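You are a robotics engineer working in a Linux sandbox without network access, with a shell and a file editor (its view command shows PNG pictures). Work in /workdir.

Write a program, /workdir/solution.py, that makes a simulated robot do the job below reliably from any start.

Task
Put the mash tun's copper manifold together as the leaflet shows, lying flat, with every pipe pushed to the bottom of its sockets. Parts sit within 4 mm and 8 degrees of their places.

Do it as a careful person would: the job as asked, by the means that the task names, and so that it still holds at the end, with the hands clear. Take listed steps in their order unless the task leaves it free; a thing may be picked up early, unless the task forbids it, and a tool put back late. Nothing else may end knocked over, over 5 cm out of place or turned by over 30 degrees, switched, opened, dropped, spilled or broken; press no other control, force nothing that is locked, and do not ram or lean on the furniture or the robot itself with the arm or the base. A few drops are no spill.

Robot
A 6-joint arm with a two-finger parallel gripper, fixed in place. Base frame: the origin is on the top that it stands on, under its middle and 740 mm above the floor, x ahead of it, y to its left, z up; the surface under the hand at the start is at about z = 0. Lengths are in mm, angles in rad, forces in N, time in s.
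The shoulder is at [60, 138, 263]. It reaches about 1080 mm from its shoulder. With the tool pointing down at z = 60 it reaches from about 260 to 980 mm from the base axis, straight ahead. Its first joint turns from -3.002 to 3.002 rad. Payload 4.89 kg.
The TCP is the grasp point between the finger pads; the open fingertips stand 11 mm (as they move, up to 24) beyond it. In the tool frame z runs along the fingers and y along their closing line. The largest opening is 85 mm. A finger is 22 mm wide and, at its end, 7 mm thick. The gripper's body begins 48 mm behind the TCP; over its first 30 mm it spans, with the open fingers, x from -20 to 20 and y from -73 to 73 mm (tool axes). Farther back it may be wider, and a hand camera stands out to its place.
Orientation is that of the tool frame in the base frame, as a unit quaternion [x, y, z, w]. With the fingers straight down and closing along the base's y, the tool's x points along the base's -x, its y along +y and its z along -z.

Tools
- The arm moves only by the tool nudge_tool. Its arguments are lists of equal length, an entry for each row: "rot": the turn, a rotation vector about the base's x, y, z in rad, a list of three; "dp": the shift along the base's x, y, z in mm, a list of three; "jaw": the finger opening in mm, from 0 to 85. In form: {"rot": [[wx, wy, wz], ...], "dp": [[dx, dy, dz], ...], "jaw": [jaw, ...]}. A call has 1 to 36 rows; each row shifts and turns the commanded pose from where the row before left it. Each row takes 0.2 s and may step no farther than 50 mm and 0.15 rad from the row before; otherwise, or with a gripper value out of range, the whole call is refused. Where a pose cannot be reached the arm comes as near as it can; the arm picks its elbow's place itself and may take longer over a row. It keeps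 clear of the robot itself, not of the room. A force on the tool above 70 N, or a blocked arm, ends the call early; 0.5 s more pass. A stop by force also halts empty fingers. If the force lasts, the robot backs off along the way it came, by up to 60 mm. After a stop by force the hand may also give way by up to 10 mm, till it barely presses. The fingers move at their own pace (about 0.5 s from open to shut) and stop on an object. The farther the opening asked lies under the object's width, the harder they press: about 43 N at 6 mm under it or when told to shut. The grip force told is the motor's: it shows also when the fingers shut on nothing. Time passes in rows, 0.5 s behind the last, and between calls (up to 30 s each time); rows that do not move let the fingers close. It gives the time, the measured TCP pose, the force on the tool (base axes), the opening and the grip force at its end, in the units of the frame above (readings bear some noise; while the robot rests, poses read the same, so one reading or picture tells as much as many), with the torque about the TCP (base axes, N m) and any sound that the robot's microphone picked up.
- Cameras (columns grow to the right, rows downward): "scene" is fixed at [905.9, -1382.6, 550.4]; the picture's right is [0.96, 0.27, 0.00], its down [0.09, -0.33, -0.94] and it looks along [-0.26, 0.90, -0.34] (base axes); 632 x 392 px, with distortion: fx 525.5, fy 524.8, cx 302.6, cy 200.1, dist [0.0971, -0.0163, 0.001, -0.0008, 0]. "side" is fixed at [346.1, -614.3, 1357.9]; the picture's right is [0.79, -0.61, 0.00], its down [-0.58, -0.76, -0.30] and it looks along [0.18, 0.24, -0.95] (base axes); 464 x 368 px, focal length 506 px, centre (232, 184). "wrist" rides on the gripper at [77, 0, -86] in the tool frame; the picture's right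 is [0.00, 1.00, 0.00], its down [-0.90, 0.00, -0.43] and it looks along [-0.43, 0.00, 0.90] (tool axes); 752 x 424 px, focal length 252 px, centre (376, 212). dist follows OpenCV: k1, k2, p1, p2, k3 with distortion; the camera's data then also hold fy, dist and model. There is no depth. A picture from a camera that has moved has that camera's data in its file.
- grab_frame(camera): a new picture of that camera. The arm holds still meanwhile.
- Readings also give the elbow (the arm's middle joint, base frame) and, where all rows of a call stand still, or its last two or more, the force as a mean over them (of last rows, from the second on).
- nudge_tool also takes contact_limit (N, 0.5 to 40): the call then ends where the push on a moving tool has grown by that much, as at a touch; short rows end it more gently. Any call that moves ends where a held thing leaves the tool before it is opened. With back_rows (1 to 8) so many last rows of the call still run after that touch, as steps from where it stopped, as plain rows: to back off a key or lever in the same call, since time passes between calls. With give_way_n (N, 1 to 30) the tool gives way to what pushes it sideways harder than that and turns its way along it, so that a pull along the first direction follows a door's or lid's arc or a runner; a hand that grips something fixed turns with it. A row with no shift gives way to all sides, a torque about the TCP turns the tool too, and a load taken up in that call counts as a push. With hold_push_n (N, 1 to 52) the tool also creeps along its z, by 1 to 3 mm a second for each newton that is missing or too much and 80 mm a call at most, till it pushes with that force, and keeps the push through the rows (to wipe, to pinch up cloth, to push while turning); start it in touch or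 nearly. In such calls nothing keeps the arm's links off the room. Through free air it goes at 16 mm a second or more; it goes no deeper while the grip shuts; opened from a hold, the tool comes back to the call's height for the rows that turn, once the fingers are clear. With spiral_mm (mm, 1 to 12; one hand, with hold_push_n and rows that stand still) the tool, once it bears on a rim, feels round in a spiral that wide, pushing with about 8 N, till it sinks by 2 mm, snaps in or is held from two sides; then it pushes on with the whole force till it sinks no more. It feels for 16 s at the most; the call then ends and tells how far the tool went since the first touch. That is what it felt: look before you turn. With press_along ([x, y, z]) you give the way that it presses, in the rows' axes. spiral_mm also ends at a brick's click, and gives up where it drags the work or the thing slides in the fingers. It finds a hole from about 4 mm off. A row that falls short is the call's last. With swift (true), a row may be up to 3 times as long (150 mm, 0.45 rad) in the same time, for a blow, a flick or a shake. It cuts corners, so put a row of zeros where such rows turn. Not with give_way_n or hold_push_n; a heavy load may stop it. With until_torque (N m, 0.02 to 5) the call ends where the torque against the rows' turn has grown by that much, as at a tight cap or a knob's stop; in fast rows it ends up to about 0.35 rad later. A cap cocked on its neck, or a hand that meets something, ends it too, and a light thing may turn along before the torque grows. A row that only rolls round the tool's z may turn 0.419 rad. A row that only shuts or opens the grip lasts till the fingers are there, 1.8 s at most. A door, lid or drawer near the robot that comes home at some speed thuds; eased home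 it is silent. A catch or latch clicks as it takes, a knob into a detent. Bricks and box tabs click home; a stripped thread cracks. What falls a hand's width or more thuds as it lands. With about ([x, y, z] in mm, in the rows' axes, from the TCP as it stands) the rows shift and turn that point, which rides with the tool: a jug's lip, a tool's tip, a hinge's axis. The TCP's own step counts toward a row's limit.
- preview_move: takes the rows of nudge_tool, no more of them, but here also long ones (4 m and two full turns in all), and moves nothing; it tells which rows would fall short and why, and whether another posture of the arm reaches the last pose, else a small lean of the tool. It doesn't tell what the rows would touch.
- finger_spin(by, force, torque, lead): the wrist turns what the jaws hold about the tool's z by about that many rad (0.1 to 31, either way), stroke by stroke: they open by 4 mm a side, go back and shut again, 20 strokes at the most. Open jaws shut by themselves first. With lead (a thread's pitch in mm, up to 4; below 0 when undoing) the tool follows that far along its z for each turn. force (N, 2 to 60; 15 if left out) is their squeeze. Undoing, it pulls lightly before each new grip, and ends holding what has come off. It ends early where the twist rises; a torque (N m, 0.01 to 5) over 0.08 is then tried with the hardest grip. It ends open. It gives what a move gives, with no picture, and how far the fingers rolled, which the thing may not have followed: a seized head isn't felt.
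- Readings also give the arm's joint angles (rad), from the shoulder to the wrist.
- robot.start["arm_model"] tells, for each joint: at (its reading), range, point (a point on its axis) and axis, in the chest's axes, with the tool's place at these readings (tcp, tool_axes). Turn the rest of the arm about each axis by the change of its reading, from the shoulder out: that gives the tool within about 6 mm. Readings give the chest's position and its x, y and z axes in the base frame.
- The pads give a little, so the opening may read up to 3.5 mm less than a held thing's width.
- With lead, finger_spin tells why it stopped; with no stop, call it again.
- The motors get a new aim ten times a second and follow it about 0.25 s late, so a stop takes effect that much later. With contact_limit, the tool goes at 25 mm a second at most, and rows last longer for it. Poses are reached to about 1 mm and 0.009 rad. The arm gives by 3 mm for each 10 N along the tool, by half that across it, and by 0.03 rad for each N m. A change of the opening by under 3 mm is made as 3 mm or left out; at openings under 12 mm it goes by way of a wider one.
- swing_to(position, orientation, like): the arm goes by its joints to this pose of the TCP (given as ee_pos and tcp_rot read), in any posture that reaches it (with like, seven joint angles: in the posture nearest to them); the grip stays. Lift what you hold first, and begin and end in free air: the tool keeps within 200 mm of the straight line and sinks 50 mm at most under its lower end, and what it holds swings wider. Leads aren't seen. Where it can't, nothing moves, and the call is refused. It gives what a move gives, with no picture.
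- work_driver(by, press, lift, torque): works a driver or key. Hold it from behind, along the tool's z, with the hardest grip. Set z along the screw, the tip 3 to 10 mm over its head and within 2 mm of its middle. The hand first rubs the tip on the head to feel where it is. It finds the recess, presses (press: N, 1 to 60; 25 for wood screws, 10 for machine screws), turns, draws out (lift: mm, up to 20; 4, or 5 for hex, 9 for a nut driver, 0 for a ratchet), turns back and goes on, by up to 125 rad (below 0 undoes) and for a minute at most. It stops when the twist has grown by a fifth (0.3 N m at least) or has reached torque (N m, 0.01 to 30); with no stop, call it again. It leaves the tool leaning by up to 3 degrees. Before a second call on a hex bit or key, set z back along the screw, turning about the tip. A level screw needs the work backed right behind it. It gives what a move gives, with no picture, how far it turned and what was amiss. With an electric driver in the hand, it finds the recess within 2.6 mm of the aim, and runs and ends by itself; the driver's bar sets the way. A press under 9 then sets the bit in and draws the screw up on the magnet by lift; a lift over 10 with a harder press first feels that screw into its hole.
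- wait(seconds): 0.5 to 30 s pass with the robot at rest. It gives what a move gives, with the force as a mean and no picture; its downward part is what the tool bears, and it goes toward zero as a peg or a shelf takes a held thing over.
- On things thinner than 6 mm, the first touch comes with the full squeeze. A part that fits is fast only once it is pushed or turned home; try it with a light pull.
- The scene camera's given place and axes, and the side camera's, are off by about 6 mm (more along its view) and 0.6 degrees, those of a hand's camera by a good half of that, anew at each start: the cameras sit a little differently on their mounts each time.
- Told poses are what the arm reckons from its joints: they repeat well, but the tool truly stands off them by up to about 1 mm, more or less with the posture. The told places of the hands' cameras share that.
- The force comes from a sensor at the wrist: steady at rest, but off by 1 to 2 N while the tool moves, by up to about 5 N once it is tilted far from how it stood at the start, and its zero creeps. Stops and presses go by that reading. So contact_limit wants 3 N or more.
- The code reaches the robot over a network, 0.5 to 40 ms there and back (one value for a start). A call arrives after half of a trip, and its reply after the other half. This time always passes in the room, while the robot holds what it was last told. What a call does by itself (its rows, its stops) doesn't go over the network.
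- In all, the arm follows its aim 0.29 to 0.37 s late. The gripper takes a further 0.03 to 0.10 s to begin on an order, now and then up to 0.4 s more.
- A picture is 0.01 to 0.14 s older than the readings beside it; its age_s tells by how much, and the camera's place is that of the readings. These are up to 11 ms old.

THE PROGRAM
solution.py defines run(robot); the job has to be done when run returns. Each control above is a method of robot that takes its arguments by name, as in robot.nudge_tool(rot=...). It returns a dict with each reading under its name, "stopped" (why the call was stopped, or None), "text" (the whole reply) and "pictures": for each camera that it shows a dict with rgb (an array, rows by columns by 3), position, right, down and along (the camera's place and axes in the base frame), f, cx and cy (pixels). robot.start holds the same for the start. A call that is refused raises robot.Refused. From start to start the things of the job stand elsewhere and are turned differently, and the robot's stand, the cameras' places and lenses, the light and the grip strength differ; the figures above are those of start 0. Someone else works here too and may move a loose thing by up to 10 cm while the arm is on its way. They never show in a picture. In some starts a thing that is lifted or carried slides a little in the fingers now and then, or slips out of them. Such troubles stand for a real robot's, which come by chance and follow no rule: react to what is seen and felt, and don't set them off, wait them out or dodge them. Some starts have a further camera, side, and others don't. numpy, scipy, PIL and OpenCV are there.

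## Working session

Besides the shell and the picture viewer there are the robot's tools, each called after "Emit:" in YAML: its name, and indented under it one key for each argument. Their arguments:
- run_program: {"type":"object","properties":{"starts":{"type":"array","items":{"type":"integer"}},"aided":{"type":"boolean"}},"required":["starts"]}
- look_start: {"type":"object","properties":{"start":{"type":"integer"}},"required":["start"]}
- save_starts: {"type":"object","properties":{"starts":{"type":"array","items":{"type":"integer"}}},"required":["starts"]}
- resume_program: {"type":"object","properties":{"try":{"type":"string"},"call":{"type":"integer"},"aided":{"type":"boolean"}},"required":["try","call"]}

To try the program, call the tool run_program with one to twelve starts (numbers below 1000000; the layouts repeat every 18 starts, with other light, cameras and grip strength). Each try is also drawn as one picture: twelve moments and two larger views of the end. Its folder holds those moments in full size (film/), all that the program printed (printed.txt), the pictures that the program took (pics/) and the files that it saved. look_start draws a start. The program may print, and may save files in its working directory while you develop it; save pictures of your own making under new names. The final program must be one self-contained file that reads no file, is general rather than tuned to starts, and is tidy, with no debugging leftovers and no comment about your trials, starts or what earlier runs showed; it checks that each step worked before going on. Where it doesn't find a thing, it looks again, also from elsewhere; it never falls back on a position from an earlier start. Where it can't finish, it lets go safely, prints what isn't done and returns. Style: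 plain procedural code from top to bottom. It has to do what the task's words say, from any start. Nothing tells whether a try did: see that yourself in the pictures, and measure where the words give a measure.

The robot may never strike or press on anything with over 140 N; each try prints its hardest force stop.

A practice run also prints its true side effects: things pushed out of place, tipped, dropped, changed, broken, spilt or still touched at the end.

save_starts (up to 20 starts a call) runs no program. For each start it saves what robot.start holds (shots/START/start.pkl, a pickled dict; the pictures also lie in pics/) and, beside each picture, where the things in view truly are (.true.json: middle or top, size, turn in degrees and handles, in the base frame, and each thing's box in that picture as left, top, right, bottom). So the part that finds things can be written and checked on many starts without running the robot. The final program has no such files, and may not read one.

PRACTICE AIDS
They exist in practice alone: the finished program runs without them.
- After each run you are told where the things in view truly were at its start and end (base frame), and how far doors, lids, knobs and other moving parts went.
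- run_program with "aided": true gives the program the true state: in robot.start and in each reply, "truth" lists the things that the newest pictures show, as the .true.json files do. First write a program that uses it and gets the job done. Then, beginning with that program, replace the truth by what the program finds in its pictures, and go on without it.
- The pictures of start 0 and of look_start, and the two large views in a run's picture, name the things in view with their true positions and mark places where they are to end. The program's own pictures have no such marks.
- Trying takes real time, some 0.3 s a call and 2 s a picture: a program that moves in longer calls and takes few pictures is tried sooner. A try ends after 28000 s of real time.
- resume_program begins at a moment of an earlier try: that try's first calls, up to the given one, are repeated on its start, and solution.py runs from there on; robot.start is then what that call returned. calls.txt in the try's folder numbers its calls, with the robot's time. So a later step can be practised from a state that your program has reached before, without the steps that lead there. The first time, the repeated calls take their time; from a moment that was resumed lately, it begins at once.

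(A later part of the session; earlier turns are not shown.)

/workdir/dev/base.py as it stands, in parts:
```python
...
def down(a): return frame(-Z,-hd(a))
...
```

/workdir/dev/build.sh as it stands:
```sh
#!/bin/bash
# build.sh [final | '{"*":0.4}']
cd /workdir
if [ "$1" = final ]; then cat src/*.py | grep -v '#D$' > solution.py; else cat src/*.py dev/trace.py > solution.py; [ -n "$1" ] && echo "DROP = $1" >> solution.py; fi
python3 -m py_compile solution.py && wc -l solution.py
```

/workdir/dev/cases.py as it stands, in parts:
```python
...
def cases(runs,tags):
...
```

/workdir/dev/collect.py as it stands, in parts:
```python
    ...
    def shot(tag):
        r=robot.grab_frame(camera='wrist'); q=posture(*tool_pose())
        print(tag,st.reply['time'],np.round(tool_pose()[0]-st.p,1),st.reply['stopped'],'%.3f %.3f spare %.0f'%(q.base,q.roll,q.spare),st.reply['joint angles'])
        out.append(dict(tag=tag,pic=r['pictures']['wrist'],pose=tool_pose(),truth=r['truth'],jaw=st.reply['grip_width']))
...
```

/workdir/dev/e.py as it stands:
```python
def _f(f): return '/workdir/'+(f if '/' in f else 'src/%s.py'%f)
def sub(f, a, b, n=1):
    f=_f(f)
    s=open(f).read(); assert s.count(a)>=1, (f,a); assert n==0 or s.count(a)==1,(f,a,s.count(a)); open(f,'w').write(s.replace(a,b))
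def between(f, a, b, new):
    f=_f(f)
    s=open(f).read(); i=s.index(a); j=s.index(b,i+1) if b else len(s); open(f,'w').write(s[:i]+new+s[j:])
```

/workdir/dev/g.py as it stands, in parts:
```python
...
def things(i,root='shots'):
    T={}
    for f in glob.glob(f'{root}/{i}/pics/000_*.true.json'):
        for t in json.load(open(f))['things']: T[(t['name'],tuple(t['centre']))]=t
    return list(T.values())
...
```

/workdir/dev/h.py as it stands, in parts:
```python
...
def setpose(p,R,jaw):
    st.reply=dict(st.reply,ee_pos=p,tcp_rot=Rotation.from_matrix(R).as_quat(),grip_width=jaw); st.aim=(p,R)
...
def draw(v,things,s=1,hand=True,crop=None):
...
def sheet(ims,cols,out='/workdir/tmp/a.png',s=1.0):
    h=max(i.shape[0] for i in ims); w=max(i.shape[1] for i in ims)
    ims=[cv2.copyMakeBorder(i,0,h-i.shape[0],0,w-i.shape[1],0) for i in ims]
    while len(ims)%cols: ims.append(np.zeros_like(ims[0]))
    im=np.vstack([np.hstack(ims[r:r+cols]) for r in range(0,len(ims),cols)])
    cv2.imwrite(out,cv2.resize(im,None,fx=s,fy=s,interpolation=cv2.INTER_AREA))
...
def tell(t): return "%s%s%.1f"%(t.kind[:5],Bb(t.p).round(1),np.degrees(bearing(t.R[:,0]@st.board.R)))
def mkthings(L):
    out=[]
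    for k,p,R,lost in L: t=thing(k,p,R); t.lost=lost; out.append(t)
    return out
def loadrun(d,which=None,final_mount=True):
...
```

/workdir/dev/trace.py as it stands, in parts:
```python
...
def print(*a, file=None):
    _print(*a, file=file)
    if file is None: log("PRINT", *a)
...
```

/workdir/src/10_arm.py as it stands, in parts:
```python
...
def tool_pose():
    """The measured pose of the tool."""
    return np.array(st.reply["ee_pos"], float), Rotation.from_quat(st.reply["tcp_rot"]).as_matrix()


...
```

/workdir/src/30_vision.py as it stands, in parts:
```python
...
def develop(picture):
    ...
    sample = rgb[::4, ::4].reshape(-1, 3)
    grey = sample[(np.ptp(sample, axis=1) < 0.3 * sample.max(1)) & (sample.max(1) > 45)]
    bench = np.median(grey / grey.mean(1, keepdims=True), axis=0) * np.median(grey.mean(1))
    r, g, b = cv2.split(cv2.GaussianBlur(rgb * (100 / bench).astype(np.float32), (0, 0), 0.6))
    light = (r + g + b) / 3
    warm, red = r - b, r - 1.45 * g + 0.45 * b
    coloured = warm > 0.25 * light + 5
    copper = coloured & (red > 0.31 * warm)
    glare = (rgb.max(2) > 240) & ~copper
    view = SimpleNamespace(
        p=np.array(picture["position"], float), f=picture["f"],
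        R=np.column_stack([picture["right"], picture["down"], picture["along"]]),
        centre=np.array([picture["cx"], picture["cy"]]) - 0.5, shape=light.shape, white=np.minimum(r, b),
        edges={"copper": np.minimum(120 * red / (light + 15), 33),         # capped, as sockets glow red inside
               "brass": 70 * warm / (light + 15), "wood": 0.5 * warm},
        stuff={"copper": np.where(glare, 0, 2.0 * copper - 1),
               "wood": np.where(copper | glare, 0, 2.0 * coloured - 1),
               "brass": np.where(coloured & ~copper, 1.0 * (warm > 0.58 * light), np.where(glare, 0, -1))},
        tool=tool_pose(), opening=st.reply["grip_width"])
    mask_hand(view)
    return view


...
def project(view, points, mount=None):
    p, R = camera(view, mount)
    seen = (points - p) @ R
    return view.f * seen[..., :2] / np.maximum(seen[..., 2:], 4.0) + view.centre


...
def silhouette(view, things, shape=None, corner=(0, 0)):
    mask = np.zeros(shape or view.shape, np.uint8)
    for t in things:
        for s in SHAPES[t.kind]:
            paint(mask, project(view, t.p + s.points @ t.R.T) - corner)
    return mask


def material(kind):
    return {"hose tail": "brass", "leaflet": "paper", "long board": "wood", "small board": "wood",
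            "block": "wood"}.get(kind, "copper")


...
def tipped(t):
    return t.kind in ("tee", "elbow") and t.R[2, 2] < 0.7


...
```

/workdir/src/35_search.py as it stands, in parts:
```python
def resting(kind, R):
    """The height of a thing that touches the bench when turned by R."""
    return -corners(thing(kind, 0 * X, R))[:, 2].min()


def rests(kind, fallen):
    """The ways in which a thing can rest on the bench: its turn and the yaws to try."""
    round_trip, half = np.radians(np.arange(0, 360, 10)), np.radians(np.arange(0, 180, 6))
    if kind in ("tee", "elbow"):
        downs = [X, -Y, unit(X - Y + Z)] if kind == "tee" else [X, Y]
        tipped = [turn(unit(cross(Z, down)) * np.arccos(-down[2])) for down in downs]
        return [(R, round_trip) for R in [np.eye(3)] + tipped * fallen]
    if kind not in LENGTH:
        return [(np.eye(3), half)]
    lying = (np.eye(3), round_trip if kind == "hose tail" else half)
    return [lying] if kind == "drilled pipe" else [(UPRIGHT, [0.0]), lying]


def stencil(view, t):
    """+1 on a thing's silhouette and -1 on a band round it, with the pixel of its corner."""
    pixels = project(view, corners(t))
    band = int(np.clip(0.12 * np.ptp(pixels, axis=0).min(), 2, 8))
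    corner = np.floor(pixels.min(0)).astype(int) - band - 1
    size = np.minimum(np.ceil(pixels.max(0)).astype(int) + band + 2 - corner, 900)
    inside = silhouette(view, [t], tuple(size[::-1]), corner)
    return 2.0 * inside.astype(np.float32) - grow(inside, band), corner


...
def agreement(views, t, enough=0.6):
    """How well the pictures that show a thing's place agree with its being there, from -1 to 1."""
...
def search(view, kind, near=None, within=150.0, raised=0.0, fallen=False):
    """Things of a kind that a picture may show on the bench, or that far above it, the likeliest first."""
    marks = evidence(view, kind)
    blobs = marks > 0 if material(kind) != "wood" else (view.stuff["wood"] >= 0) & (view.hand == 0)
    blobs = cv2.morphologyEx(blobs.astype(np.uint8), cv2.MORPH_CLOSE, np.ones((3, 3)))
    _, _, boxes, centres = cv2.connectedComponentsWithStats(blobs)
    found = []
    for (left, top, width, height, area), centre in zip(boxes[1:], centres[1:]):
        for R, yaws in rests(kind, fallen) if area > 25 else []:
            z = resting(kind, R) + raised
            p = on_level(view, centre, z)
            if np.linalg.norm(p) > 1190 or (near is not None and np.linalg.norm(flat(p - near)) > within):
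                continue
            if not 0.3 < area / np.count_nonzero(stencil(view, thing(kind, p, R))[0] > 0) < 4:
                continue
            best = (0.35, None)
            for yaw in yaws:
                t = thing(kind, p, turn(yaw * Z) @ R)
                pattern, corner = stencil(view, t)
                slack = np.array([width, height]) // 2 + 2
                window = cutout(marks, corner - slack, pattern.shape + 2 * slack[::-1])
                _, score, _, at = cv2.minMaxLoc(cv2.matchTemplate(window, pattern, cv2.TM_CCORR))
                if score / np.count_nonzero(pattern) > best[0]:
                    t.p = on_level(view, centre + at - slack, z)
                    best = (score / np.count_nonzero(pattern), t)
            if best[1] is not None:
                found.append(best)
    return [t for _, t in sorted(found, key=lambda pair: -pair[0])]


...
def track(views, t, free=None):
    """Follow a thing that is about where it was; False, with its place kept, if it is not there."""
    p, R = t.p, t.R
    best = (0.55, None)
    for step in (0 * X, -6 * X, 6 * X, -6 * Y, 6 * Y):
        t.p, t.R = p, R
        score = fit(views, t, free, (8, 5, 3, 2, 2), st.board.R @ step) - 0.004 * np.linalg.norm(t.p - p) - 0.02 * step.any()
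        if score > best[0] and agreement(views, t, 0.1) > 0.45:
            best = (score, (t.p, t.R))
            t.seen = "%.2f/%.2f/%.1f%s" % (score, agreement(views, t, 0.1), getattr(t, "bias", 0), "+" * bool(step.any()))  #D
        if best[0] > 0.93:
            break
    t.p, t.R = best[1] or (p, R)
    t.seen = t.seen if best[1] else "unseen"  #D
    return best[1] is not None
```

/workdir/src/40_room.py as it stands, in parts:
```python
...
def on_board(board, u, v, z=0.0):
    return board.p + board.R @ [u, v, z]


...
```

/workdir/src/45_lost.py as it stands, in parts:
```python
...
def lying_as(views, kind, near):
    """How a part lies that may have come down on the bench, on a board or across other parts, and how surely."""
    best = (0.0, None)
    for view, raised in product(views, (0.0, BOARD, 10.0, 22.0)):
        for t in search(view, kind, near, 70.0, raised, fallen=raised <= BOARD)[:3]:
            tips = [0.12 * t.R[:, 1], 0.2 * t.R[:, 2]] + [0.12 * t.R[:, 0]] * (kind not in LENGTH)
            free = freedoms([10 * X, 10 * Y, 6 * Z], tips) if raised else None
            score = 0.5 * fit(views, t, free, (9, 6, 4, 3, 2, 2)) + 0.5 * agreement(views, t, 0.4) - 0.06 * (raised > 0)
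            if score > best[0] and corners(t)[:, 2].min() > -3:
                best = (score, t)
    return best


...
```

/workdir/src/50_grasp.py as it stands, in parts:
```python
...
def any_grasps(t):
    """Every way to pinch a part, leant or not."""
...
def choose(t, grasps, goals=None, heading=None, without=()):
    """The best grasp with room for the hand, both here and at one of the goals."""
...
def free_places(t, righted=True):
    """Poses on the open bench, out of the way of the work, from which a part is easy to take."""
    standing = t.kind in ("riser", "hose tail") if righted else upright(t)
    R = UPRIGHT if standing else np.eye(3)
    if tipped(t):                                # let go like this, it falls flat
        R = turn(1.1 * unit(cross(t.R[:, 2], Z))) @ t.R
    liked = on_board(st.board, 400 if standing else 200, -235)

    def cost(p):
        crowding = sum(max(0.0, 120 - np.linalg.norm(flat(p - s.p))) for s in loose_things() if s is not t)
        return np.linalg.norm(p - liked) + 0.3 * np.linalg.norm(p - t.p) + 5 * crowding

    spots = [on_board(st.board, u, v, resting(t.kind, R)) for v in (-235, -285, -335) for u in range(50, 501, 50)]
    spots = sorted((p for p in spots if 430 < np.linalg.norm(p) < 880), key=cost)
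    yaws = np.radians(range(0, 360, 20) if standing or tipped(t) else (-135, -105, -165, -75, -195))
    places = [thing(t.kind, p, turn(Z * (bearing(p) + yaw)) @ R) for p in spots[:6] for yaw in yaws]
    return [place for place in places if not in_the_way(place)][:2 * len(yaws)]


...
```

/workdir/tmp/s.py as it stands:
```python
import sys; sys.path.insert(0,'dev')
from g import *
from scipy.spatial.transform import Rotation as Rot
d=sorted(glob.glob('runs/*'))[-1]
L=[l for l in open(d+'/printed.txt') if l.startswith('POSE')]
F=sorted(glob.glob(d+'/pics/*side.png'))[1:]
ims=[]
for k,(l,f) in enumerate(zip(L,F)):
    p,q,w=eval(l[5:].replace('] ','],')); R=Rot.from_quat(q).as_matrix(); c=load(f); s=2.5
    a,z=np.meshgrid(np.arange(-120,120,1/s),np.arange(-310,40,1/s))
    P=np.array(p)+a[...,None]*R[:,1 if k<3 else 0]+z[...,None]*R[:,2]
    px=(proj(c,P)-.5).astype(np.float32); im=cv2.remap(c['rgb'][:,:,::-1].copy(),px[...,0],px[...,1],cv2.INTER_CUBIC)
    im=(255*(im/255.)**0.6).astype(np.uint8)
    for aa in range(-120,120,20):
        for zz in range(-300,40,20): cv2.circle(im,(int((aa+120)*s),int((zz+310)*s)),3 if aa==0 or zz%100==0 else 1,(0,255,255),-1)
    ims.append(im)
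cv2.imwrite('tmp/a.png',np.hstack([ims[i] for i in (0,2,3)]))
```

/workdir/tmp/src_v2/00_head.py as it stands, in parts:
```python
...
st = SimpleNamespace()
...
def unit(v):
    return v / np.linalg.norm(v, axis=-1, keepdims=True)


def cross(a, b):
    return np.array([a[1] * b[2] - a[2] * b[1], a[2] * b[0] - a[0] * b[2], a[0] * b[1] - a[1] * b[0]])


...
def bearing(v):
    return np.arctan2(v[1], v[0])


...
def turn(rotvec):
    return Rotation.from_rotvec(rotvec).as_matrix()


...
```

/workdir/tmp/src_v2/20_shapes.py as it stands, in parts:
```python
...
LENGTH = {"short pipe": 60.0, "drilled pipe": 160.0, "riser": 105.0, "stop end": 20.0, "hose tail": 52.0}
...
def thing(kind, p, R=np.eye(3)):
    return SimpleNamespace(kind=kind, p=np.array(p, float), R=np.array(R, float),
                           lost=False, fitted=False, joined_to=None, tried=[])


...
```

View /workdir/tmp/a.png

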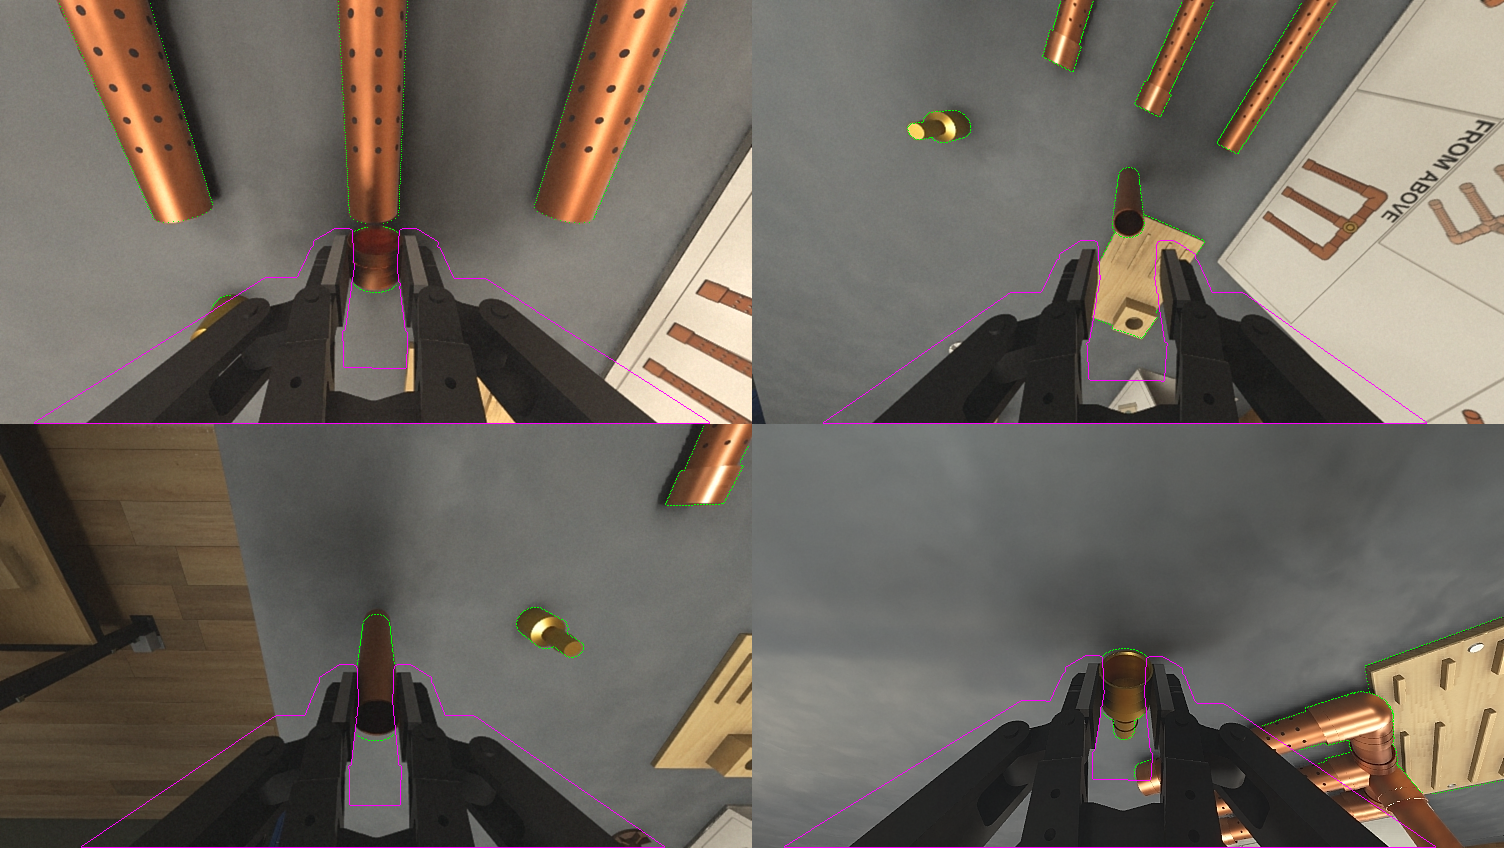

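```bash
cd /workdir; cat > tmp/c8.py <<'E'
exec(open('/workdir/dev/h.py').read()); exec(open('/workdir/dev/cases.py').read())
want=[a.split(':') for a in sys.argv[1:]]
ims=[];ms=[]
for run_,kk,tg in want:
  for r,k,tag,v,t,tr in cases([run_],[tg]):
    if k!=int(kk): continue
    c=project(v,t.p).astype(int); sl=np.s_[c[1]-70:c[1]+70,c[0]-50:c[0]+50]
    ims.append(cv2.resize(np.clip(v.rgb[sl][:,:,::-1]*2.0,0,255).astype(np.uint8),None,fx=3,fy=3))
    m=(v.stuff[material(t.kind)][sl]*127+127).astype(np.uint8); ms.append(cv2.cvtColor(cv2.resize(m,None,fx=3,fy=3,interpolation=0),cv2.COLOR_GRAY2BGR))
    own=cv2.erode(silhouette(v,[t]),np.ones((5,5)))>0; bad=own&(v.stuff[material(t.kind)]<0)&(v.hand==0)
    print(r,k,bad.sum()/own.sum(),np.percentile(v.rgb[bad],[10,50,90],axis=0).tolist() if bad.any() else '',np.median(v.rgb.reshape(-1,3),axis=0),agreement([v],t,0.1))
sheet(ims+ms,len(ims))
E
python3 tmp/c8.py 022_start6:116:see 022_start6:124:hold 023_start12:186:hold 023_start12:188:hold
```

```text
022_start6 116 0.28114126652748783 [[30.0, 24.0, 21.0], [34.0, 27.0, 24.0], [38.0, 29.0, 26.0]] [116. 115. 110.] 0.43382045929018787
022_start6 124 0.31100591715976333 [[22.0, 20.0, 19.0], [25.0, 23.0, 22.0], [86.40000000000009, 75.0, 68.70000000000005]] [92. 84. 74.] 0.373384030418251
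023_start12 186 0.3982246709519437 [[42.0, 30.0, 22.0], [61.0, 39.0, 24.0], [78.0, 51.0, 28.0]] [102. 103. 100.] 0.23696437790397523
023_start12 188 0.06441454337245921 [[27.400000000000002, 27.0, 26.0], [37.0, 33.0, 28.0], [152.0, 146.6, 135.0]] [90. 86. 80.] 0.0
```

View /workdir/tmp/a.png

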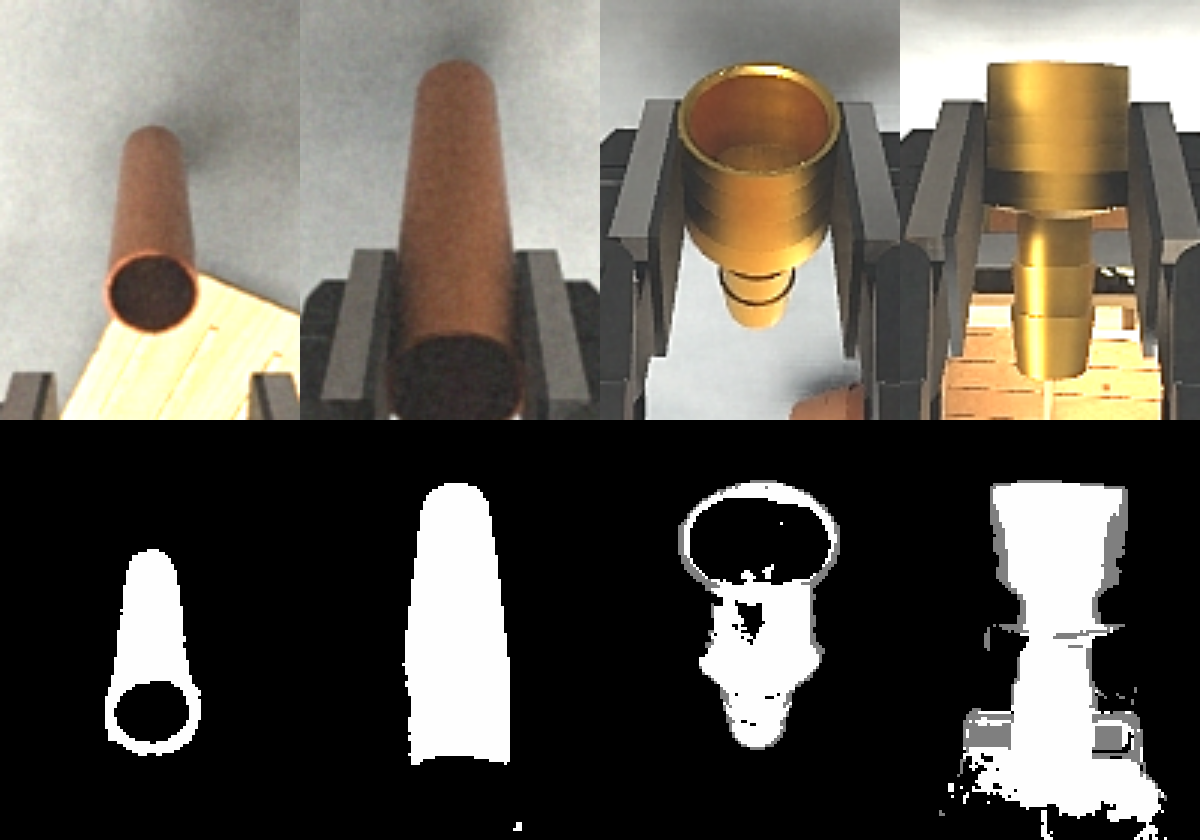

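```bash
cd /workdir; cat > tmp/ed.py <<'E'
exec(open('/workdir/dev/e.py').read())
sub('30_vision','''    glare = (rgb.max(2) > 240) & ~copper
''','''    unsure = ((rgb.max(2) > 240) | (light < 30)) & ~copper            # glare, or the black of a pipe's mouth
''')
between('30_vision','        stuff={"copper"','        tool=tool_pose()','''        stuff={"copper": np.where(unsure, 0, 2.0 * copper - 1),
               "wood": np.where(copper | unsure, 0, 2.0 * coloured - 1),
               "brass": np.where(coloured & ~copper, 1.0 * (warm > 0.58 * light),
                                 np.where(unsure | copper & (light < 58), 0, -1))},
''')
sub('35_search','''    corner = np.floor(pixels.min(0)).astype(int) - band - 1
    size = np.minimum(np.ceil(pixels.max(0)).astype(int) + band + 2 - corner, 900)
''','''    pixels = np.clip(pixels, -200, np.array(view.shape[::-1]) + 200)
    corner = np.floor(pixels.min(0)).astype(int) - band - 1
    size = np.ceil(pixels.max(0)).astype(int) + band + 2 - corner
''')
sub('35_search','if score > best[0] and agreement(views, t, 0.1) > 0.45:','if score > best[0] and score + agreement(views, t, 0.1) > 1.05:')
sub('35_search','''area / np.count_nonzero(stencil(view, thing(kind, p, R))[0] > 0) < 4''','''area / max(1, np.count_nonzero(stencil(view, thing(kind, p, R))[0] > 0)) < 4''')
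E
python3 tmp/ed.py; python3 tmp/c6.py 6 | grep -v "^024_start2[05] \(4[0-9]\|5[0-9]\|2[678]\)"; ls tmp/*.py | tr '\n' ' '
```

```text
020_start9 55 base tee prior [-1.58  0.91  0.5 ] -> [1.68 5.53 0.51] unseen
020_start9 76 base drilled pipe prior [-1.74  0.35  0.19] -> [-4.53  0.06  0.18] 0.96/0.96/-0.1
021_start1 12 base tee prior [-0.48  0.63  0.5 ] -> [-0.41  0.83  0.5 ] 0.62/0.92/-0.6+
021_start17 30 air elbow prior [1.26 0.52 0.29] -> [1.13 1.27 0.87] 0.61/0.93/0.2
022_start6 34 air short pipe prior [-0.06  0.72 -0.4 ] -> [-3.36  0.72  2.88] 0.90/0.97/0.1
023_start12 144 air stop end prior [-0.94  0.41  0.8 ] -> [-3.63  0.76  3.49] 0.99/0.87/0.1
023_start12 188 air hose tail prior [ 0.65 -0.32 -0.93] -> [ 0.65 -0.32 -4.69] unseen
023_start3 84 air stop end prior [ 1.03 -0.08 -0.91] -> [ 3.17 -0.12 -2.79] 0.67/0.79/-0.2+
023_start3 92 see stop end prior [-0.01 -0.44  0.  ] -> [-0.67  3.59 -0.01] unseen
023_start3 94 level stop end prior [-2.85  0.24 -3.  ] -> [ 2.19 -0.05 -3.  ] 0.62/0.66/-0.1
023_start3 99 air stop end prior [ 2.75  0.02 -2.3 ] -> [ 3.51  0.18 -5.1 ] 0.61/0.84/-0.2
023_start3 103 see stop end prior [-1.19  0.5  -3.  ] -> [ 1.37  0.55 -3.  ] 0.62/0.82/0.4+
023_start3 106 air stop end prior [ 2.28  0.53 -1.9 ] -> [ 3.96  0.51 -3.91] 0.83/0.71/-0.2
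023_start3 110 air stop end prior [ 2.08 -0.21 -2.9 ] -> [ 3.24  0.08 -5.59] 0.72/0.86/-0.2
024_start19 16 base tee prior [ 1.15 -0.13  0.5 ] -> [0.69 0.4  0.5 ] 0.56/0.93/0.4+
024_start19 33 air elbow prior [ 1.33 -0.22 -1.03] -> [ 3.53  0.11 -2.06] 0.84/0.96/-0.0
024_start20 24 level elbow prior [-7.64  1.03 -0.31] -> [-11.86   1.03  -0.31] unseen
024_start23 105 air stop end prior [-6.15  0.34  0.3 ] -> [-6.15  0.34 -3.34] unseen
024_start23 106 air stop end prior [-6.47  0.06 -0.29] -> [-6.47  0.06 -3.05] unseen
024_start25 22 level elbow prior [-10.04   0.43  -0.25] -> [-16.01   0.43  -0.27] unseen
024_start28 34 air elbow prior [ 0.94 -1.05  0.29] -> [ 3.09 -0.35 -3.47] 0.81/0.92/-0.2+
024_start34 30 base short pipe prior [ 0.11 -0.48  0.2 ] -> [-4.7  -0.39  0.18] 0.87/0.93/0.2
024_start34 38 base short pipe prior [9.46 3.59 0.16] -> [11.84  1.38  0.16] 0.60/0.78/0.2
024_start34 39 level elbow prior [0.42 0.46 0.01] -> [-1.06  1.26  0.01] 0.59/0.86/0.1
024_start34 41 push tee prior [4.62 1.38 0.49] -> [ 8.1  -2.93  0.49] unseen
024_start34 74 air stop end prior [ 0.26 -0.15  3.23] -> [-4.04  0.62  4.3 ] 0.96/0.98/0.2+
024_start34 76 air stop end prior [-0.11  0.52 -8.91] -> [ 3.59  0.25 -5.64] 0.62/0.82/-0.4+
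('air', 'drilled pipe') 36 mean [-0.44  0.48  1.66  0.94] sd [1.02 0.63 1.85] max [2.58 1.87 5.08] minsup 0.81
('air', 'elbow') 41 mean [0.09 0.37 0.12 0.84] sd [1.48 0.69 1.49] max [4.66 1.63 5.42] minsup 0.58
('air', 'hose tail') 10 mean [0.34 0.73 0.06 0.81] sd [0.98 0.4  1.32] max [2.54 1.46 2.38] minsup 0.75
('air', 'riser') 12 mean [ 0.16  0.45 -0.28  0.94] sd [1.38 0.49 1.6 ] max [2.5  1.13 3.15] minsup 0.73
('air', 'short pipe') 35 mean [ 0.03  0.32 -0.21  0.96] sd [1.08 0.55 1.49] max [3.36 1.43 5.96] minsup 0.63
('air', 'stop end') 58 mean [0.23 0.28 0.04 0.91] sd [1.9  0.49 2.29] max [4.04 1.28 5.64] minsup 0.61
('air', 'tee') 19 mean [ 0.32  0.36 -0.36  0.88] sd [0.68 0.59 0.96] max [1.64 1.01 1.82] minsup 0.71
('base', 'drilled pipe') 79 mean [-0.2   0.45  0.4   0.96] sd [0.82 0.54 0.72] max [4.53 1.36 3.2 ] minsup 0.86
('base', 'elbow') 40 mean [-0.56  0.63  0.01  0.87] sd [0.76 0.52 0.04] max [2.15 1.72 0.09] minsup 0.77
('base', 'riser') 6 mean [-0.34  0.99  0.67  0.95] sd [0.68 0.82 0.53] max [1.49 1.87 1.83] minsup 0.86
('base', 'short pipe') 44 mean [-0.27  0.44  0.2   0.95] sd [2.05 0.57 0.01] max [11.84  1.59  0.21] minsup 0.60
('base', 'tee') 91 mean [-0.02  0.37  0.5   0.79] sd [0.7  0.61 0.02] max [1.53 2.02 0.65] minsup 0.55
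('level', 'drilled pipe') 30 mean [-0.02  0.47 -0.1   0.89] sd [0.69 0.6  0.49] max [1.79 1.6  0.96] minsup 0.75
('level', 'elbow') 20 mean [0.1  0.34 0.01 0.85] sd [0.63 0.57 0.15] max [1.12 1.26 0.3 ] minsup 0.59
('level', 'short pipe') 32 mean [-0.14  0.28  0.09  0.95] sd [0.67 0.57 0.25] max [1.93 1.55 0.6 ] minsup 0.86
('level', 'stop end') 40 mean [ 0.41  0.37 -0.24  0.9 ] sd [0.97 0.6  1.18] max [2.94 1.51 3.  ] minsup 0.62
('push', 'tee') 100 mean [0.07 0.37 0.5  0.83] sd [0.62 0.62 0.  ] max [1.47 1.69 0.51] minsup 0.69
('see', 'drilled pipe') 44 mean [-0.23  0.32  0.02  0.97] sd [0.62 0.59 0.16] max [1.45 1.3  0.81] minsup 0.85
('see', 'elbow') 46 mean [0.03 0.37 0.03 0.9 ] sd [0.78 0.75 0.2 ] max [2.38 1.96 1.26] minsup 0.83
('see', 'hose tail') 14 mean [-0.12  0.39 -0.07  0.84] sd [0.86 0.62 0.35] max [2.48 1.07 1.19] minsup 0.68
('see', 'riser') 17 mean [-0.22  0.4   0.6   0.95] sd [1.02 0.69 0.28] max [2.43 1.42 1.44] minsup 0.86
('see', 'short pipe') 53 mean [-0.16  0.43  0.32  0.94] sd [0.66 0.57 0.44] max [1.6  1.57 1.  ] minsup 0.81
('see', 'stop end') 56 mean [0.03 0.41 0.24 0.92] sd [0.98 0.6  0.79] max [2.41 1.67 3.  ] minsup 0.62
('see', 'tee') 25 mean [-0.2   0.48  0.5   0.86] sd [0.59 0.81 0.  ] max [1.64 2.15 0.51] minsup 0.74
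tmp/c1.py tmp/c2.py tmp/c3.py tmp/c4.py tmp/c5.py tmp/c6.py tmp/c7.py tmp/c8.py tmp/ed.py tmp/s.py tmp/t1.py tmp/t10.py tmp/t11.py tmp/t12.py tmp/t13.py tmp/t14.py tmp/t15.py tmp/t16.py tmp/t17.py tmp/t2.py tmp/t3.py tmp/t4.py tmp/t5.py tmp/t6.py tmp/t7.py tmp/t8.py tmp/t9.py tmp/v1.py tmp/v2.py tmp/v3.py 
```

```bash
cd /workdir; sed -i 's/    best = (0.55, None)\n    for step/XX/' src/35_search.py; python3 - <<'E'
exec(open('/workdir/dev/e.py').read())
sub('35_search','''    best = (0.55, None)
    for step''','''    best = (0.5, None)
    for step''')
E
cat > tmp/t20.py <<'E'
exec(open('/workdir/dev/h.py').read())
views,D=loadrun('024_start19',which=[38,39,40])
st.things=mkthings(views[0].shot['things']); st.board=st.things[0]
t=[s for s in st.things if s.lost][0]; print(tell(t))
t0=time.time(); h=search(views[0],'elbow',t.p,200.,5.,True); print([(tell(s),s.R[2].round(2)) for s in h],time.time()-t0)
sc,f=lying_as(views[1:],'elbow',h[0].p); print(sc,tell(f),f.R[2],time.time()-t0)
sheet([draw(v,[f])[60:330,200:560] for v in views],3,s=1.4)
t.p,t.R,t.lost=f.p,f.R,False
setpose(*views[-1].shot['pose'],85)
def plan(t):
    t0=time.time(); g=choose(t,any_grasps(t),free_places(t),bearing(st.board.R[:,0]))
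    if g is None: print(t.kind,t.R[2].round(1),'none',time.time()-t0); return
    Rg=g.goal.R@t.R.T@g.R
    print(t.kind,t.R[2].round(1),'cost %.1f'%g.cost,'pt',g.point,'w',g.width,'lean %.0f -> %.0f'%(np.degrees(np.arccos(-g.R[2,2])),np.degrees(np.arccos(-Rg[2,2]))),'ytilt %.2f %.2f'%(g.R[2,1],Rg[2,1]),tell(g.goal),'%.1fs'%(time.time()-t0))
plan(t)
for kind in ('elbow','tee'):
    for R,_ in rests(kind,True)[1:]:
        for (u,v,yaw) in ((250,-120,0),(250,-120,2),(400,-200,4),(520,-60,1)):
            t.kind=kind; t.R=turn(yaw*Z)@R; t.p=on_board(st.board,u,v,resting(kind,R)); plan(t)
E
python3 tmp/t20.py
```

```text
elbow[ 109.5 -160.5   41.9]96.4
[('elbow[ 126.  -178.4   18. ]25.0', array([ 0., -1.,  0.])), ('elbow[ 129.  -182.9   35. ]155.0', array([-1.,  0.,  0.])), ('elbow[ 126.  -173.9   18. ]15.0', array([0., 0., 1.]))] 0.13794302940368652
0.734445186104614 elbow[ 128.8 -179.3   12.9]29.1 [ 0.11 -0.99  0.01] 1.3509926795959473
elbow [ 0.1 -1.   0. ] cost 5.7 pt [ 8.5 -3.   0. ] w 43 lean 16 -> 48 ytilt 0.11 0.05 elbow[ 150. -285.   13.]83.8 2.4s
elbow [-1.  0.  0.] cost 2.8 pt [ 3.  -8.5  0. ] w 43 lean 15 -> 48 ytilt 0.00 0.00 elbow[ 250.  -285.    25.2]4.7 0.6s
elbow [-1.  0.  0.] cost 2.9 pt [ 3.  -8.5  0. ] w 43 lean 15 -> 48 ytilt -0.00 -0.00 elbow[ 200.  -285.    25.2]179.7 0.6s
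elbow [-1.  0.  0.] cost 12.2 pt [ -0. -26.  -0.] w 26 lean 39 -> 53 ytilt 0.34 -0.68 elbow[ 200.  -285.    25.2]-105.7 2.7s
elbow [-1.  0.  0.] cost 11.0 pt [ -0. -26.  -0.] w 26 lean 29 -> 47 ytilt -0.34 0.68 elbow[ 250.  -285.    25.2]102.0 0.7s
elbow [ 0. -1.  0.] cost 4.5 pt [ 8.5 -3.   0. ] w 43 lean 22 -> 41 ytilt 0.00 0.00 elbow[ 200. -285.   13.]85.1 1.7s
elbow [ 0. -1.  0.] cost 4.3 pt [ 8.5 -3.   0. ] w 43 lean 15 -> 48 ytilt 0.00 -0.00 elbow[ 200. -285.   13.]99.7 1.6s
elbow [ 0. -1.  0.] cost 6.8 pt [ -0. -26.  -0.] w 26 lean 22 -> 51 ytilt -0.00 -0.68 elbow[ 250. -285.   13.]-126.1 2.2s
elbow [ 0. -1.  0.] cost 4.6 pt [ -0. -26.  -0.] w 26 lean 15 -> 48 ytilt 0.00 0.00 elbow[ 200. -285.   13.]82.4 0.4s
tee [-1.  0.  0.] cost 5.8 pt [-25.  -0.  -0.] w 26 lean 15 -> 48 ytilt 0.00 0.00 tee[ 250.  -285.    25.2]4.7 2.1s
tee [-1.  0.  0.] cost 5.6 pt [-25.  -0.  -0.] w 26 lean 15 -> 52 ytilt 0.00 0.57 tee[ 200.  -285.    25.2]139.7 1.9s
tee [-1.  0.  0.] cost 8.5 pt [-25.  -0.  -0.] w 26 lean 15 -> 48 ytilt -0.00 -0.00 tee[ 200.  -285.    25.2]174.3 3.3s
tee [-1.  0.  0.] cost 6.5 pt [-25.  -0.  -0.] w 26 lean 15 -> 52 ytilt 0.00 0.57 tee[ 200.  -285.    25.2]142.4 0.7s
tee [0. 1. 0.] cost 11.0 pt [ 0.  0. 25.] w 26 lean 35 -> 30 ytilt -0.17 -0.08 tee[ 250.  -285.    25.2]104.7 1.0s
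tee [0. 1. 0.] cost 8.4 pt [ 0.  0. 25.] w 26 lean 40 -> 23 ytilt -0.00 -0.00 tee[ 250.  -285.    25.2]99.3 0.6s
tee [0. 1. 0.] cost 8.2 pt [ 0.  0. 25.] w 26 lean 40 -> 23 ytilt 0.00 0.00 tee[ 250.  -285.    25.2]-86.1 0.5s
tee [0. 1. 0.] none 0.9592113494873047
tee [-0.6  0.6 -0.6] cost 11.0 pt [-25.  -0.  -0.] w 26 lean 22 -> 42 ytilt 0.35 -0.65 tee[ 250.  -285.    28.9]-35.3 1.7s
tee [-0.6  0.6 -0.6] cost 7.6 pt [-25.  -0.  -0.] w 26 lean 22 -> 51 ytilt -0.07 0.76 tee[ 250.  -285.    28.9]119.3 0.8s
tee [-0.6  0.6 -0.6] cost 7.6 pt [-25.  -0.  -0.] w 26 lean 22 -> 51 ytilt 0.07 -0.76 tee[ 200.  -285.    28.9]-65.7 0.6s
tee [-0.6  0.6 -0.6] none 1.792022705078125
```

View /workdir/tmp/a.png

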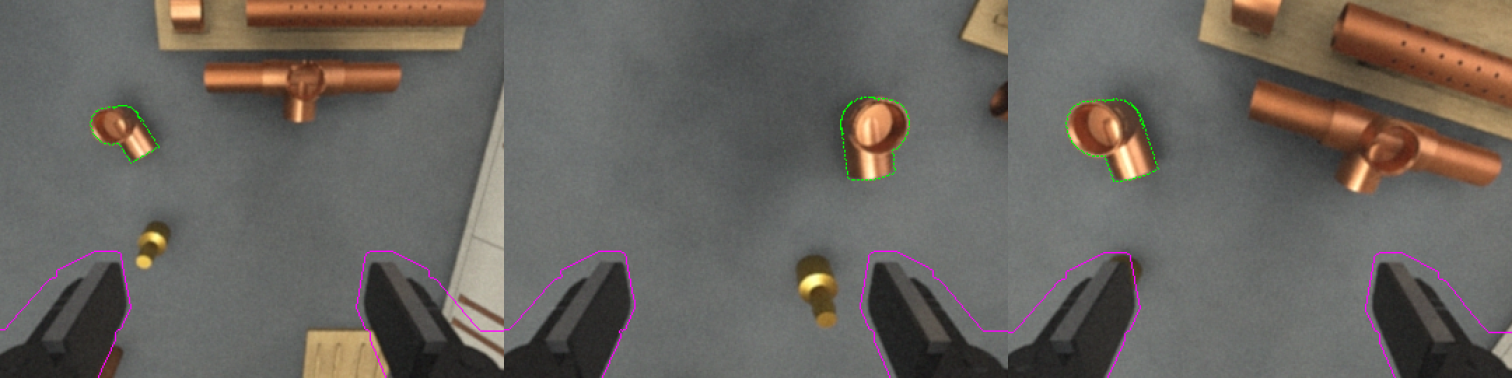

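```bash
cd /workdir; cat > tmp/ed.py <<'E'
exec(open('/workdir/dev/e.py').read())
sub('35_search','''        downs = [X, -Y, unit(X - Y + Z)] if kind == "tee" else [X, Y]
        tipped = [turn(unit(cross(Z, down)) * np.arccos(-down[2])) for down in downs]
        return [(R, round_trip) for R in [np.eye(3)] + tipped * fallen]
''','''        downs = [X, -Y, unit(Y - Z), unit(X - Y + Z)] if kind == "tee" else [X, Y]
        odd = [turn(unit(cross(Z, down)) * np.arccos(-down[2])) for down in downs]
        return [(R, round_trip) for R in [np.eye(3)] + odd * fallen]
''')
sub('30_vision','t.R[2, 2] < 0.7','t.R[2, 2] < 0.8')
sub('50_grasp','''    if tipped(t):                                # let go like this, it falls flat
        R = turn(1.1 * unit(cross(t.R[:, 2], Z))) @ t.R
''','''    if tipped(t):                                # turned this far and let go, it falls flat
        R = turn(righted * min(1.1, np.arccos(t.R[2, 2])) * unit(cross(t.R[:, 2], Z))) @ t.R
''')
sub('45_lost','[0.12 * t.R[:, 0]] * (kind not in LENGTH)','[0.2 * t.R[:, 0]] * (kind not in LENGTH)')
E
python3 tmp/ed.py; dev/build.sh
```

```text
1694 solution.py
```

Emit:
run_program:
  starts: [19,20,23,25]
  aided: true

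```text
start 19: the program ran to its end; ended at 541 s after 375 calls; force stops 0; side effects: none; picture: runs/027_start19/film.png
truly, at the start (base frame, mm): four-way tee middle [607.0, -222.0, 22.0], turned 142.0 degrees; drilled pipe middle [521.0, -37.0, 17.0], turned -45.0 degrees; stop end middle [435.0, -123.0, 19.0], turned -45.0 degrees; drilled pipe middle [556.0, -72.0, 17.0], turned -45.0 degrees; stop end middle [470.0, -159.0, 19.0], turned -45.0 degrees; drilled pipe middle [591.0, -108.0, 17.0], turned -45.0 degrees; stop end middle [506.0, -194.0, 19.0], turned -45.0 degrees; short pipe middle [852.0, -350.0, 17.0], turned 45.0 degrees; elbow middle [1059.0, -273.0, 13.0], turned -26.0 degrees; short pipe middle [887.0, -315.0, 17.0], turned 45.0 degrees; elbow middle [898.0, -528.0, 13.0], turned -150.0 degrees; riser pipe middle [952.0, -380.0, 59.0], turned -45.0 degrees; hose tail middle [606.0, -359.0, 26.0], turned -10.0 degrees
truly, at the end (base frame, mm): four-way tee middle [596.0, -167.0, 22.0], turned 45.0 degrees; drilled pipe middle [715.0, -166.0, 13.0], turned -135.0 degrees; stop end middle [766.0, -217.0, 13.0], turned 45.0 degrees; drilled pipe middle [595.0, -285.0, 13.0], turned -135.0 degrees; stop end middle [647.0, -337.0, 13.0], turned 45.0 degrees; drilled pipe middle [655.0, -226.0, 13.0], turned 45.0 degrees; stop end middle [706.0, -277.0, 13.0], turned 45.0 degrees; short pipe middle [560.0, -190.0, 13.0], turned -45.0 degrees; elbow middle [543.0, -220.0, 13.0], turned 44.0 degrees; short pipe middle [620.0, -131.0, 13.0], turned -45.0 degrees; elbow middle [650.0, -113.0, 13.0], turned -45.0 degrees; riser pipe middle [590.0, -161.0, 78.0], turned -114.0 degrees; hose tail middle [590.0, -161.0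, 138.0], turned -130.0 degrees; leaflet middle [879.0, -77.0, 133.0], turned -43.0 degrees; grist tray middle [380.0, -9.0, 20.0], turned -45.0 degrees
The manifold is together.

start 20: the program ran to its end; ended at 658 s after 453 calls; force stops 0; side effects: none; picture: runs/027_start20/film.png
truly, at the start (base frame, mm): four-way tee middle [669.0, -424.0, 22.0], turned 45.0 degrees; drilled pipe middle [415.0, 69.0, 17.0], turned -45.0 degrees; stop end middle [329.0, -17.0, 19.0], turned -45.0 degrees; drilled pipe middle [450.0, 34.0, 17.0], turned -45.0 degrees; stop end middle [364.0, -53.0, 19.0], turned -45.0 degrees; drilled pipe middle [485.0, -1.0, 17.0], turned -45.0 degrees; stop end middle [400.0, -88.0, 19.0], turned -45.0 degrees; short pipe middle [746.0, -244.0, 17.0], turned 45.0 degrees; elbow middle [533.0, -70.0, 13.0], turned 109.0 degrees; short pipe middle [781.0, -209.0, 17.0], turned 45.0 degrees; elbow middle [635.0, -211.0, 13.0], turned 129.0 degrees; riser pipe middle [846.0, -274.0, 59.0], turned -45.0 degrees; hose tail middle [846.0, -374.0, 26.0], turned -113.0 degrees
truly, at the end (base frame, mm): four-way tee middle [491.0, -60.0, 22.0], turned 45.0 degrees; drilled pipe middle [610.0, -59.0, 13.0], turned -135.0 degrees; stop end middle [661.0, -110.0, 13.0], turned 45.0 degrees; drilled pipe middle [490.0, -179.0, 13.0], turned 46.0 degrees; stop end middle [542.0, -229.0, 13.0], turned 45.0 degrees; drilled pipe middle [550.0, -119.0, 13.0], turned 46.0 degrees; stop end middle [602.0, -169.0, 13.0], turned 45.0 degrees; short pipe middle [455.0, -84.0, 13.0], turned 135.0 degrees; elbow middle [437.0, -114.0, 13.0], turned 45.0 degrees; short pipe middle [515.0, -24.0, 13.0], turned -45.0 degrees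; elbow middle [545.0, -6.0, 13.0], turned -135.0 degrees; riser pipe middle [485.0, -54.0, 78.0], turned -90.0 degrees; hose tail middle [484.0, -54.0, 138.0], turned -128.0 degrees; leaflet middle [722.0, 56.0, 133.0], turned -47.0 degrees; grist tray middle [274.0, 97.0, 20.0], turned -45.0 degrees
Setback: the elbow sits askew in the fingers
Setback: the elbow slipped out of the fingers
The manifold is together.

start 23: the program ran to its end; ended at 561 s after 396 calls; force stops 0; side effects: none; picture: runs/027_start23/film.png
truly, at the start (base frame, mm): four-way tee middle [470.0, -362.0, 22.0], turned -50.0 degrees; drilled pipe middle [485.0, -1.0, 17.0], turned -45.0 degrees; stop end middle [400.0, -88.0, 19.0], turned -45.0 degrees; drilled pipe middle [521.0, -37.0, 17.0], turned -45.0 degrees; stop end middle [435.0, -123.0, 19.0], turned -45.0 degrees; drilled pipe middle [556.0, -72.0, 17.0], turned -45.0 degrees; stop end middle [470.0, -159.0, 19.0], turned -45.0 degrees; short pipe middle [816.0, -315.0, 17.0], turned 45.0 degrees; elbow middle [960.0, -393.0, 13.0], turned 41.0 degrees; short pipe middle [852.0, -280.0, 17.0], turned 45.0 degrees; elbow middle [549.0, -205.0, 13.0], turned 46.0 degrees; riser pipe middle [916.0, -345.0, 59.0], turned -45.0 degrees; hose tail middle [671.0, -356.0, 26.0], turned 158.0 degrees; leaflet middle [839.0, -41.0, 133.0], turned -44.0 degrees; grist tray middle [345.0, 27.0, 20.0], turned -45.0 degrees
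truly, at the end (base frame, mm): four-way tee middle [564.0, -128.0, 22.0], turned 45.0 degrees; drilled pipe middle [683.0, -127.0, 13.0], turned -135.0 degrees; stop end middle [735.0, -178.0, 13.0], turned 45.0 degrees; drilled pipe middle [563.0, -247.0, 13.0], turned -135.0 degrees; stop end middle [614.0, -298.0, 13.0], turned 45.0 degrees; drilled pipe middle [623.0, -188.0, 13.0], turned 45.0 degrees; stop end middle [673.0, -239.0, 13.0], turned 45.0 degrees; short pipe middle [528.0, -152.0, 13.0], turned -45.0 degrees; elbow middle [618.0, -74.0, 13.0], turned -45.0 degrees; short pipe middle [588.0, -92.0, 13.0], turned -45.0 degrees; elbow middle [510.0, -182.0, 13.0], turned -46.0 degrees; riser pipe middle [558.0, -122.0, 78.0], turned 15.0 degrees; hose tail middle [558.0, -123.0, 138.0], turned 54.0 degrees; leaflet middle [839.0, -41.0, 133.0], turned -44.0 degrees; grist tray middle [345.0, 27.0, 20.0], turned -45.0 degrees
Setback: the elbow slipped out of the fingers
The manifold is together.

start 25: the program ran to its end; ended at 839 s after 541 calls; force stops 0; side effects: none; picture: runs/027_start25/film.png
truly, at the start (base frame, mm): four-way tee middle [430.0, -241.0, 22.0], turned -146.0 degrees; drilled pipe middle [521.0, -37.0, 17.0], turned -45.0 degrees; stop end middle [435.0, -123.0, 19.0], turned -45.0 degrees; drilled pipe middle [556.0, -72.0, 17.0], turned -45.0 degrees; stop end middle [470.0, -159.0, 19.0], turned -45.0 degrees; drilled pipe middle [591.0, -108.0, 17.0], turned -45.0 degrees; stop end middle [506.0, -194.0, 19.0], turned -45.0 degrees; short pipe middle [852.0, -350.0, 17.0], turned 45.0 degrees; elbow middle [984.0, -488.0, 13.0], turned -84.0 degrees; short pipe middle [887.0, -315.0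, 17.0], turned 45.0 degrees; elbow middle [746.0, -259.0, 13.0], turned -60.0 degrees; riser pipe middle [952.0, -380.0, 59.0], turned -45.0 degrees; hose tail middle [811.0, -506.0, 26.0], turned -78.0 degrees
truly, at the end (base frame, mm): four-way tee middle [588.0, -176.0, 22.0], turned -135.0 degrees; drilled pipe middle [707.0, -174.0, 13.0], turned 45.0 degrees; stop end middle [758.0, -225.0, 13.0], turned 45.0 degrees; drilled pipe middle [587.0, -294.0, 13.0], turned 45.0 degrees; stop end middle [639.0, -345.0, 13.0], turned 45.0 degrees; drilled pipe middle [647.0, -235.0, 13.0], turned 45.0 degrees; stop end middle [699.0, -286.0, 13.0], turned 45.0 degrees; short pipe middle [552.0, -200.0, 13.0], turned -46.0 degrees; elbow middle [641.0, -122.0, 13.0], turned -44.0 degrees; short pipe middle [612.0, -140.0, 13.0], turned -44.0 degrees; elbow middle [534.0, -229.0, 13.0], turned 45.0 degrees; riser pipe middle [582.0, -170.0, 78.0], turned -90.0 degrees; hose tail middle [582.0, -170.0, 138.0], turned -93.0 degrees; leaflet middle [802.0, -41.0, 133.0], turned -45.0 degrees; grist tray middle [380.0, -9.0, 20.0], turned -45.0 degrees
Setback: the tee slipped out of the fingers
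Setback: the short pipe slipped out of the fingers
Setback: the elbow slipped out of the fingers
Setback: the elbow slipped out of the fingers
The manifold is together.
```

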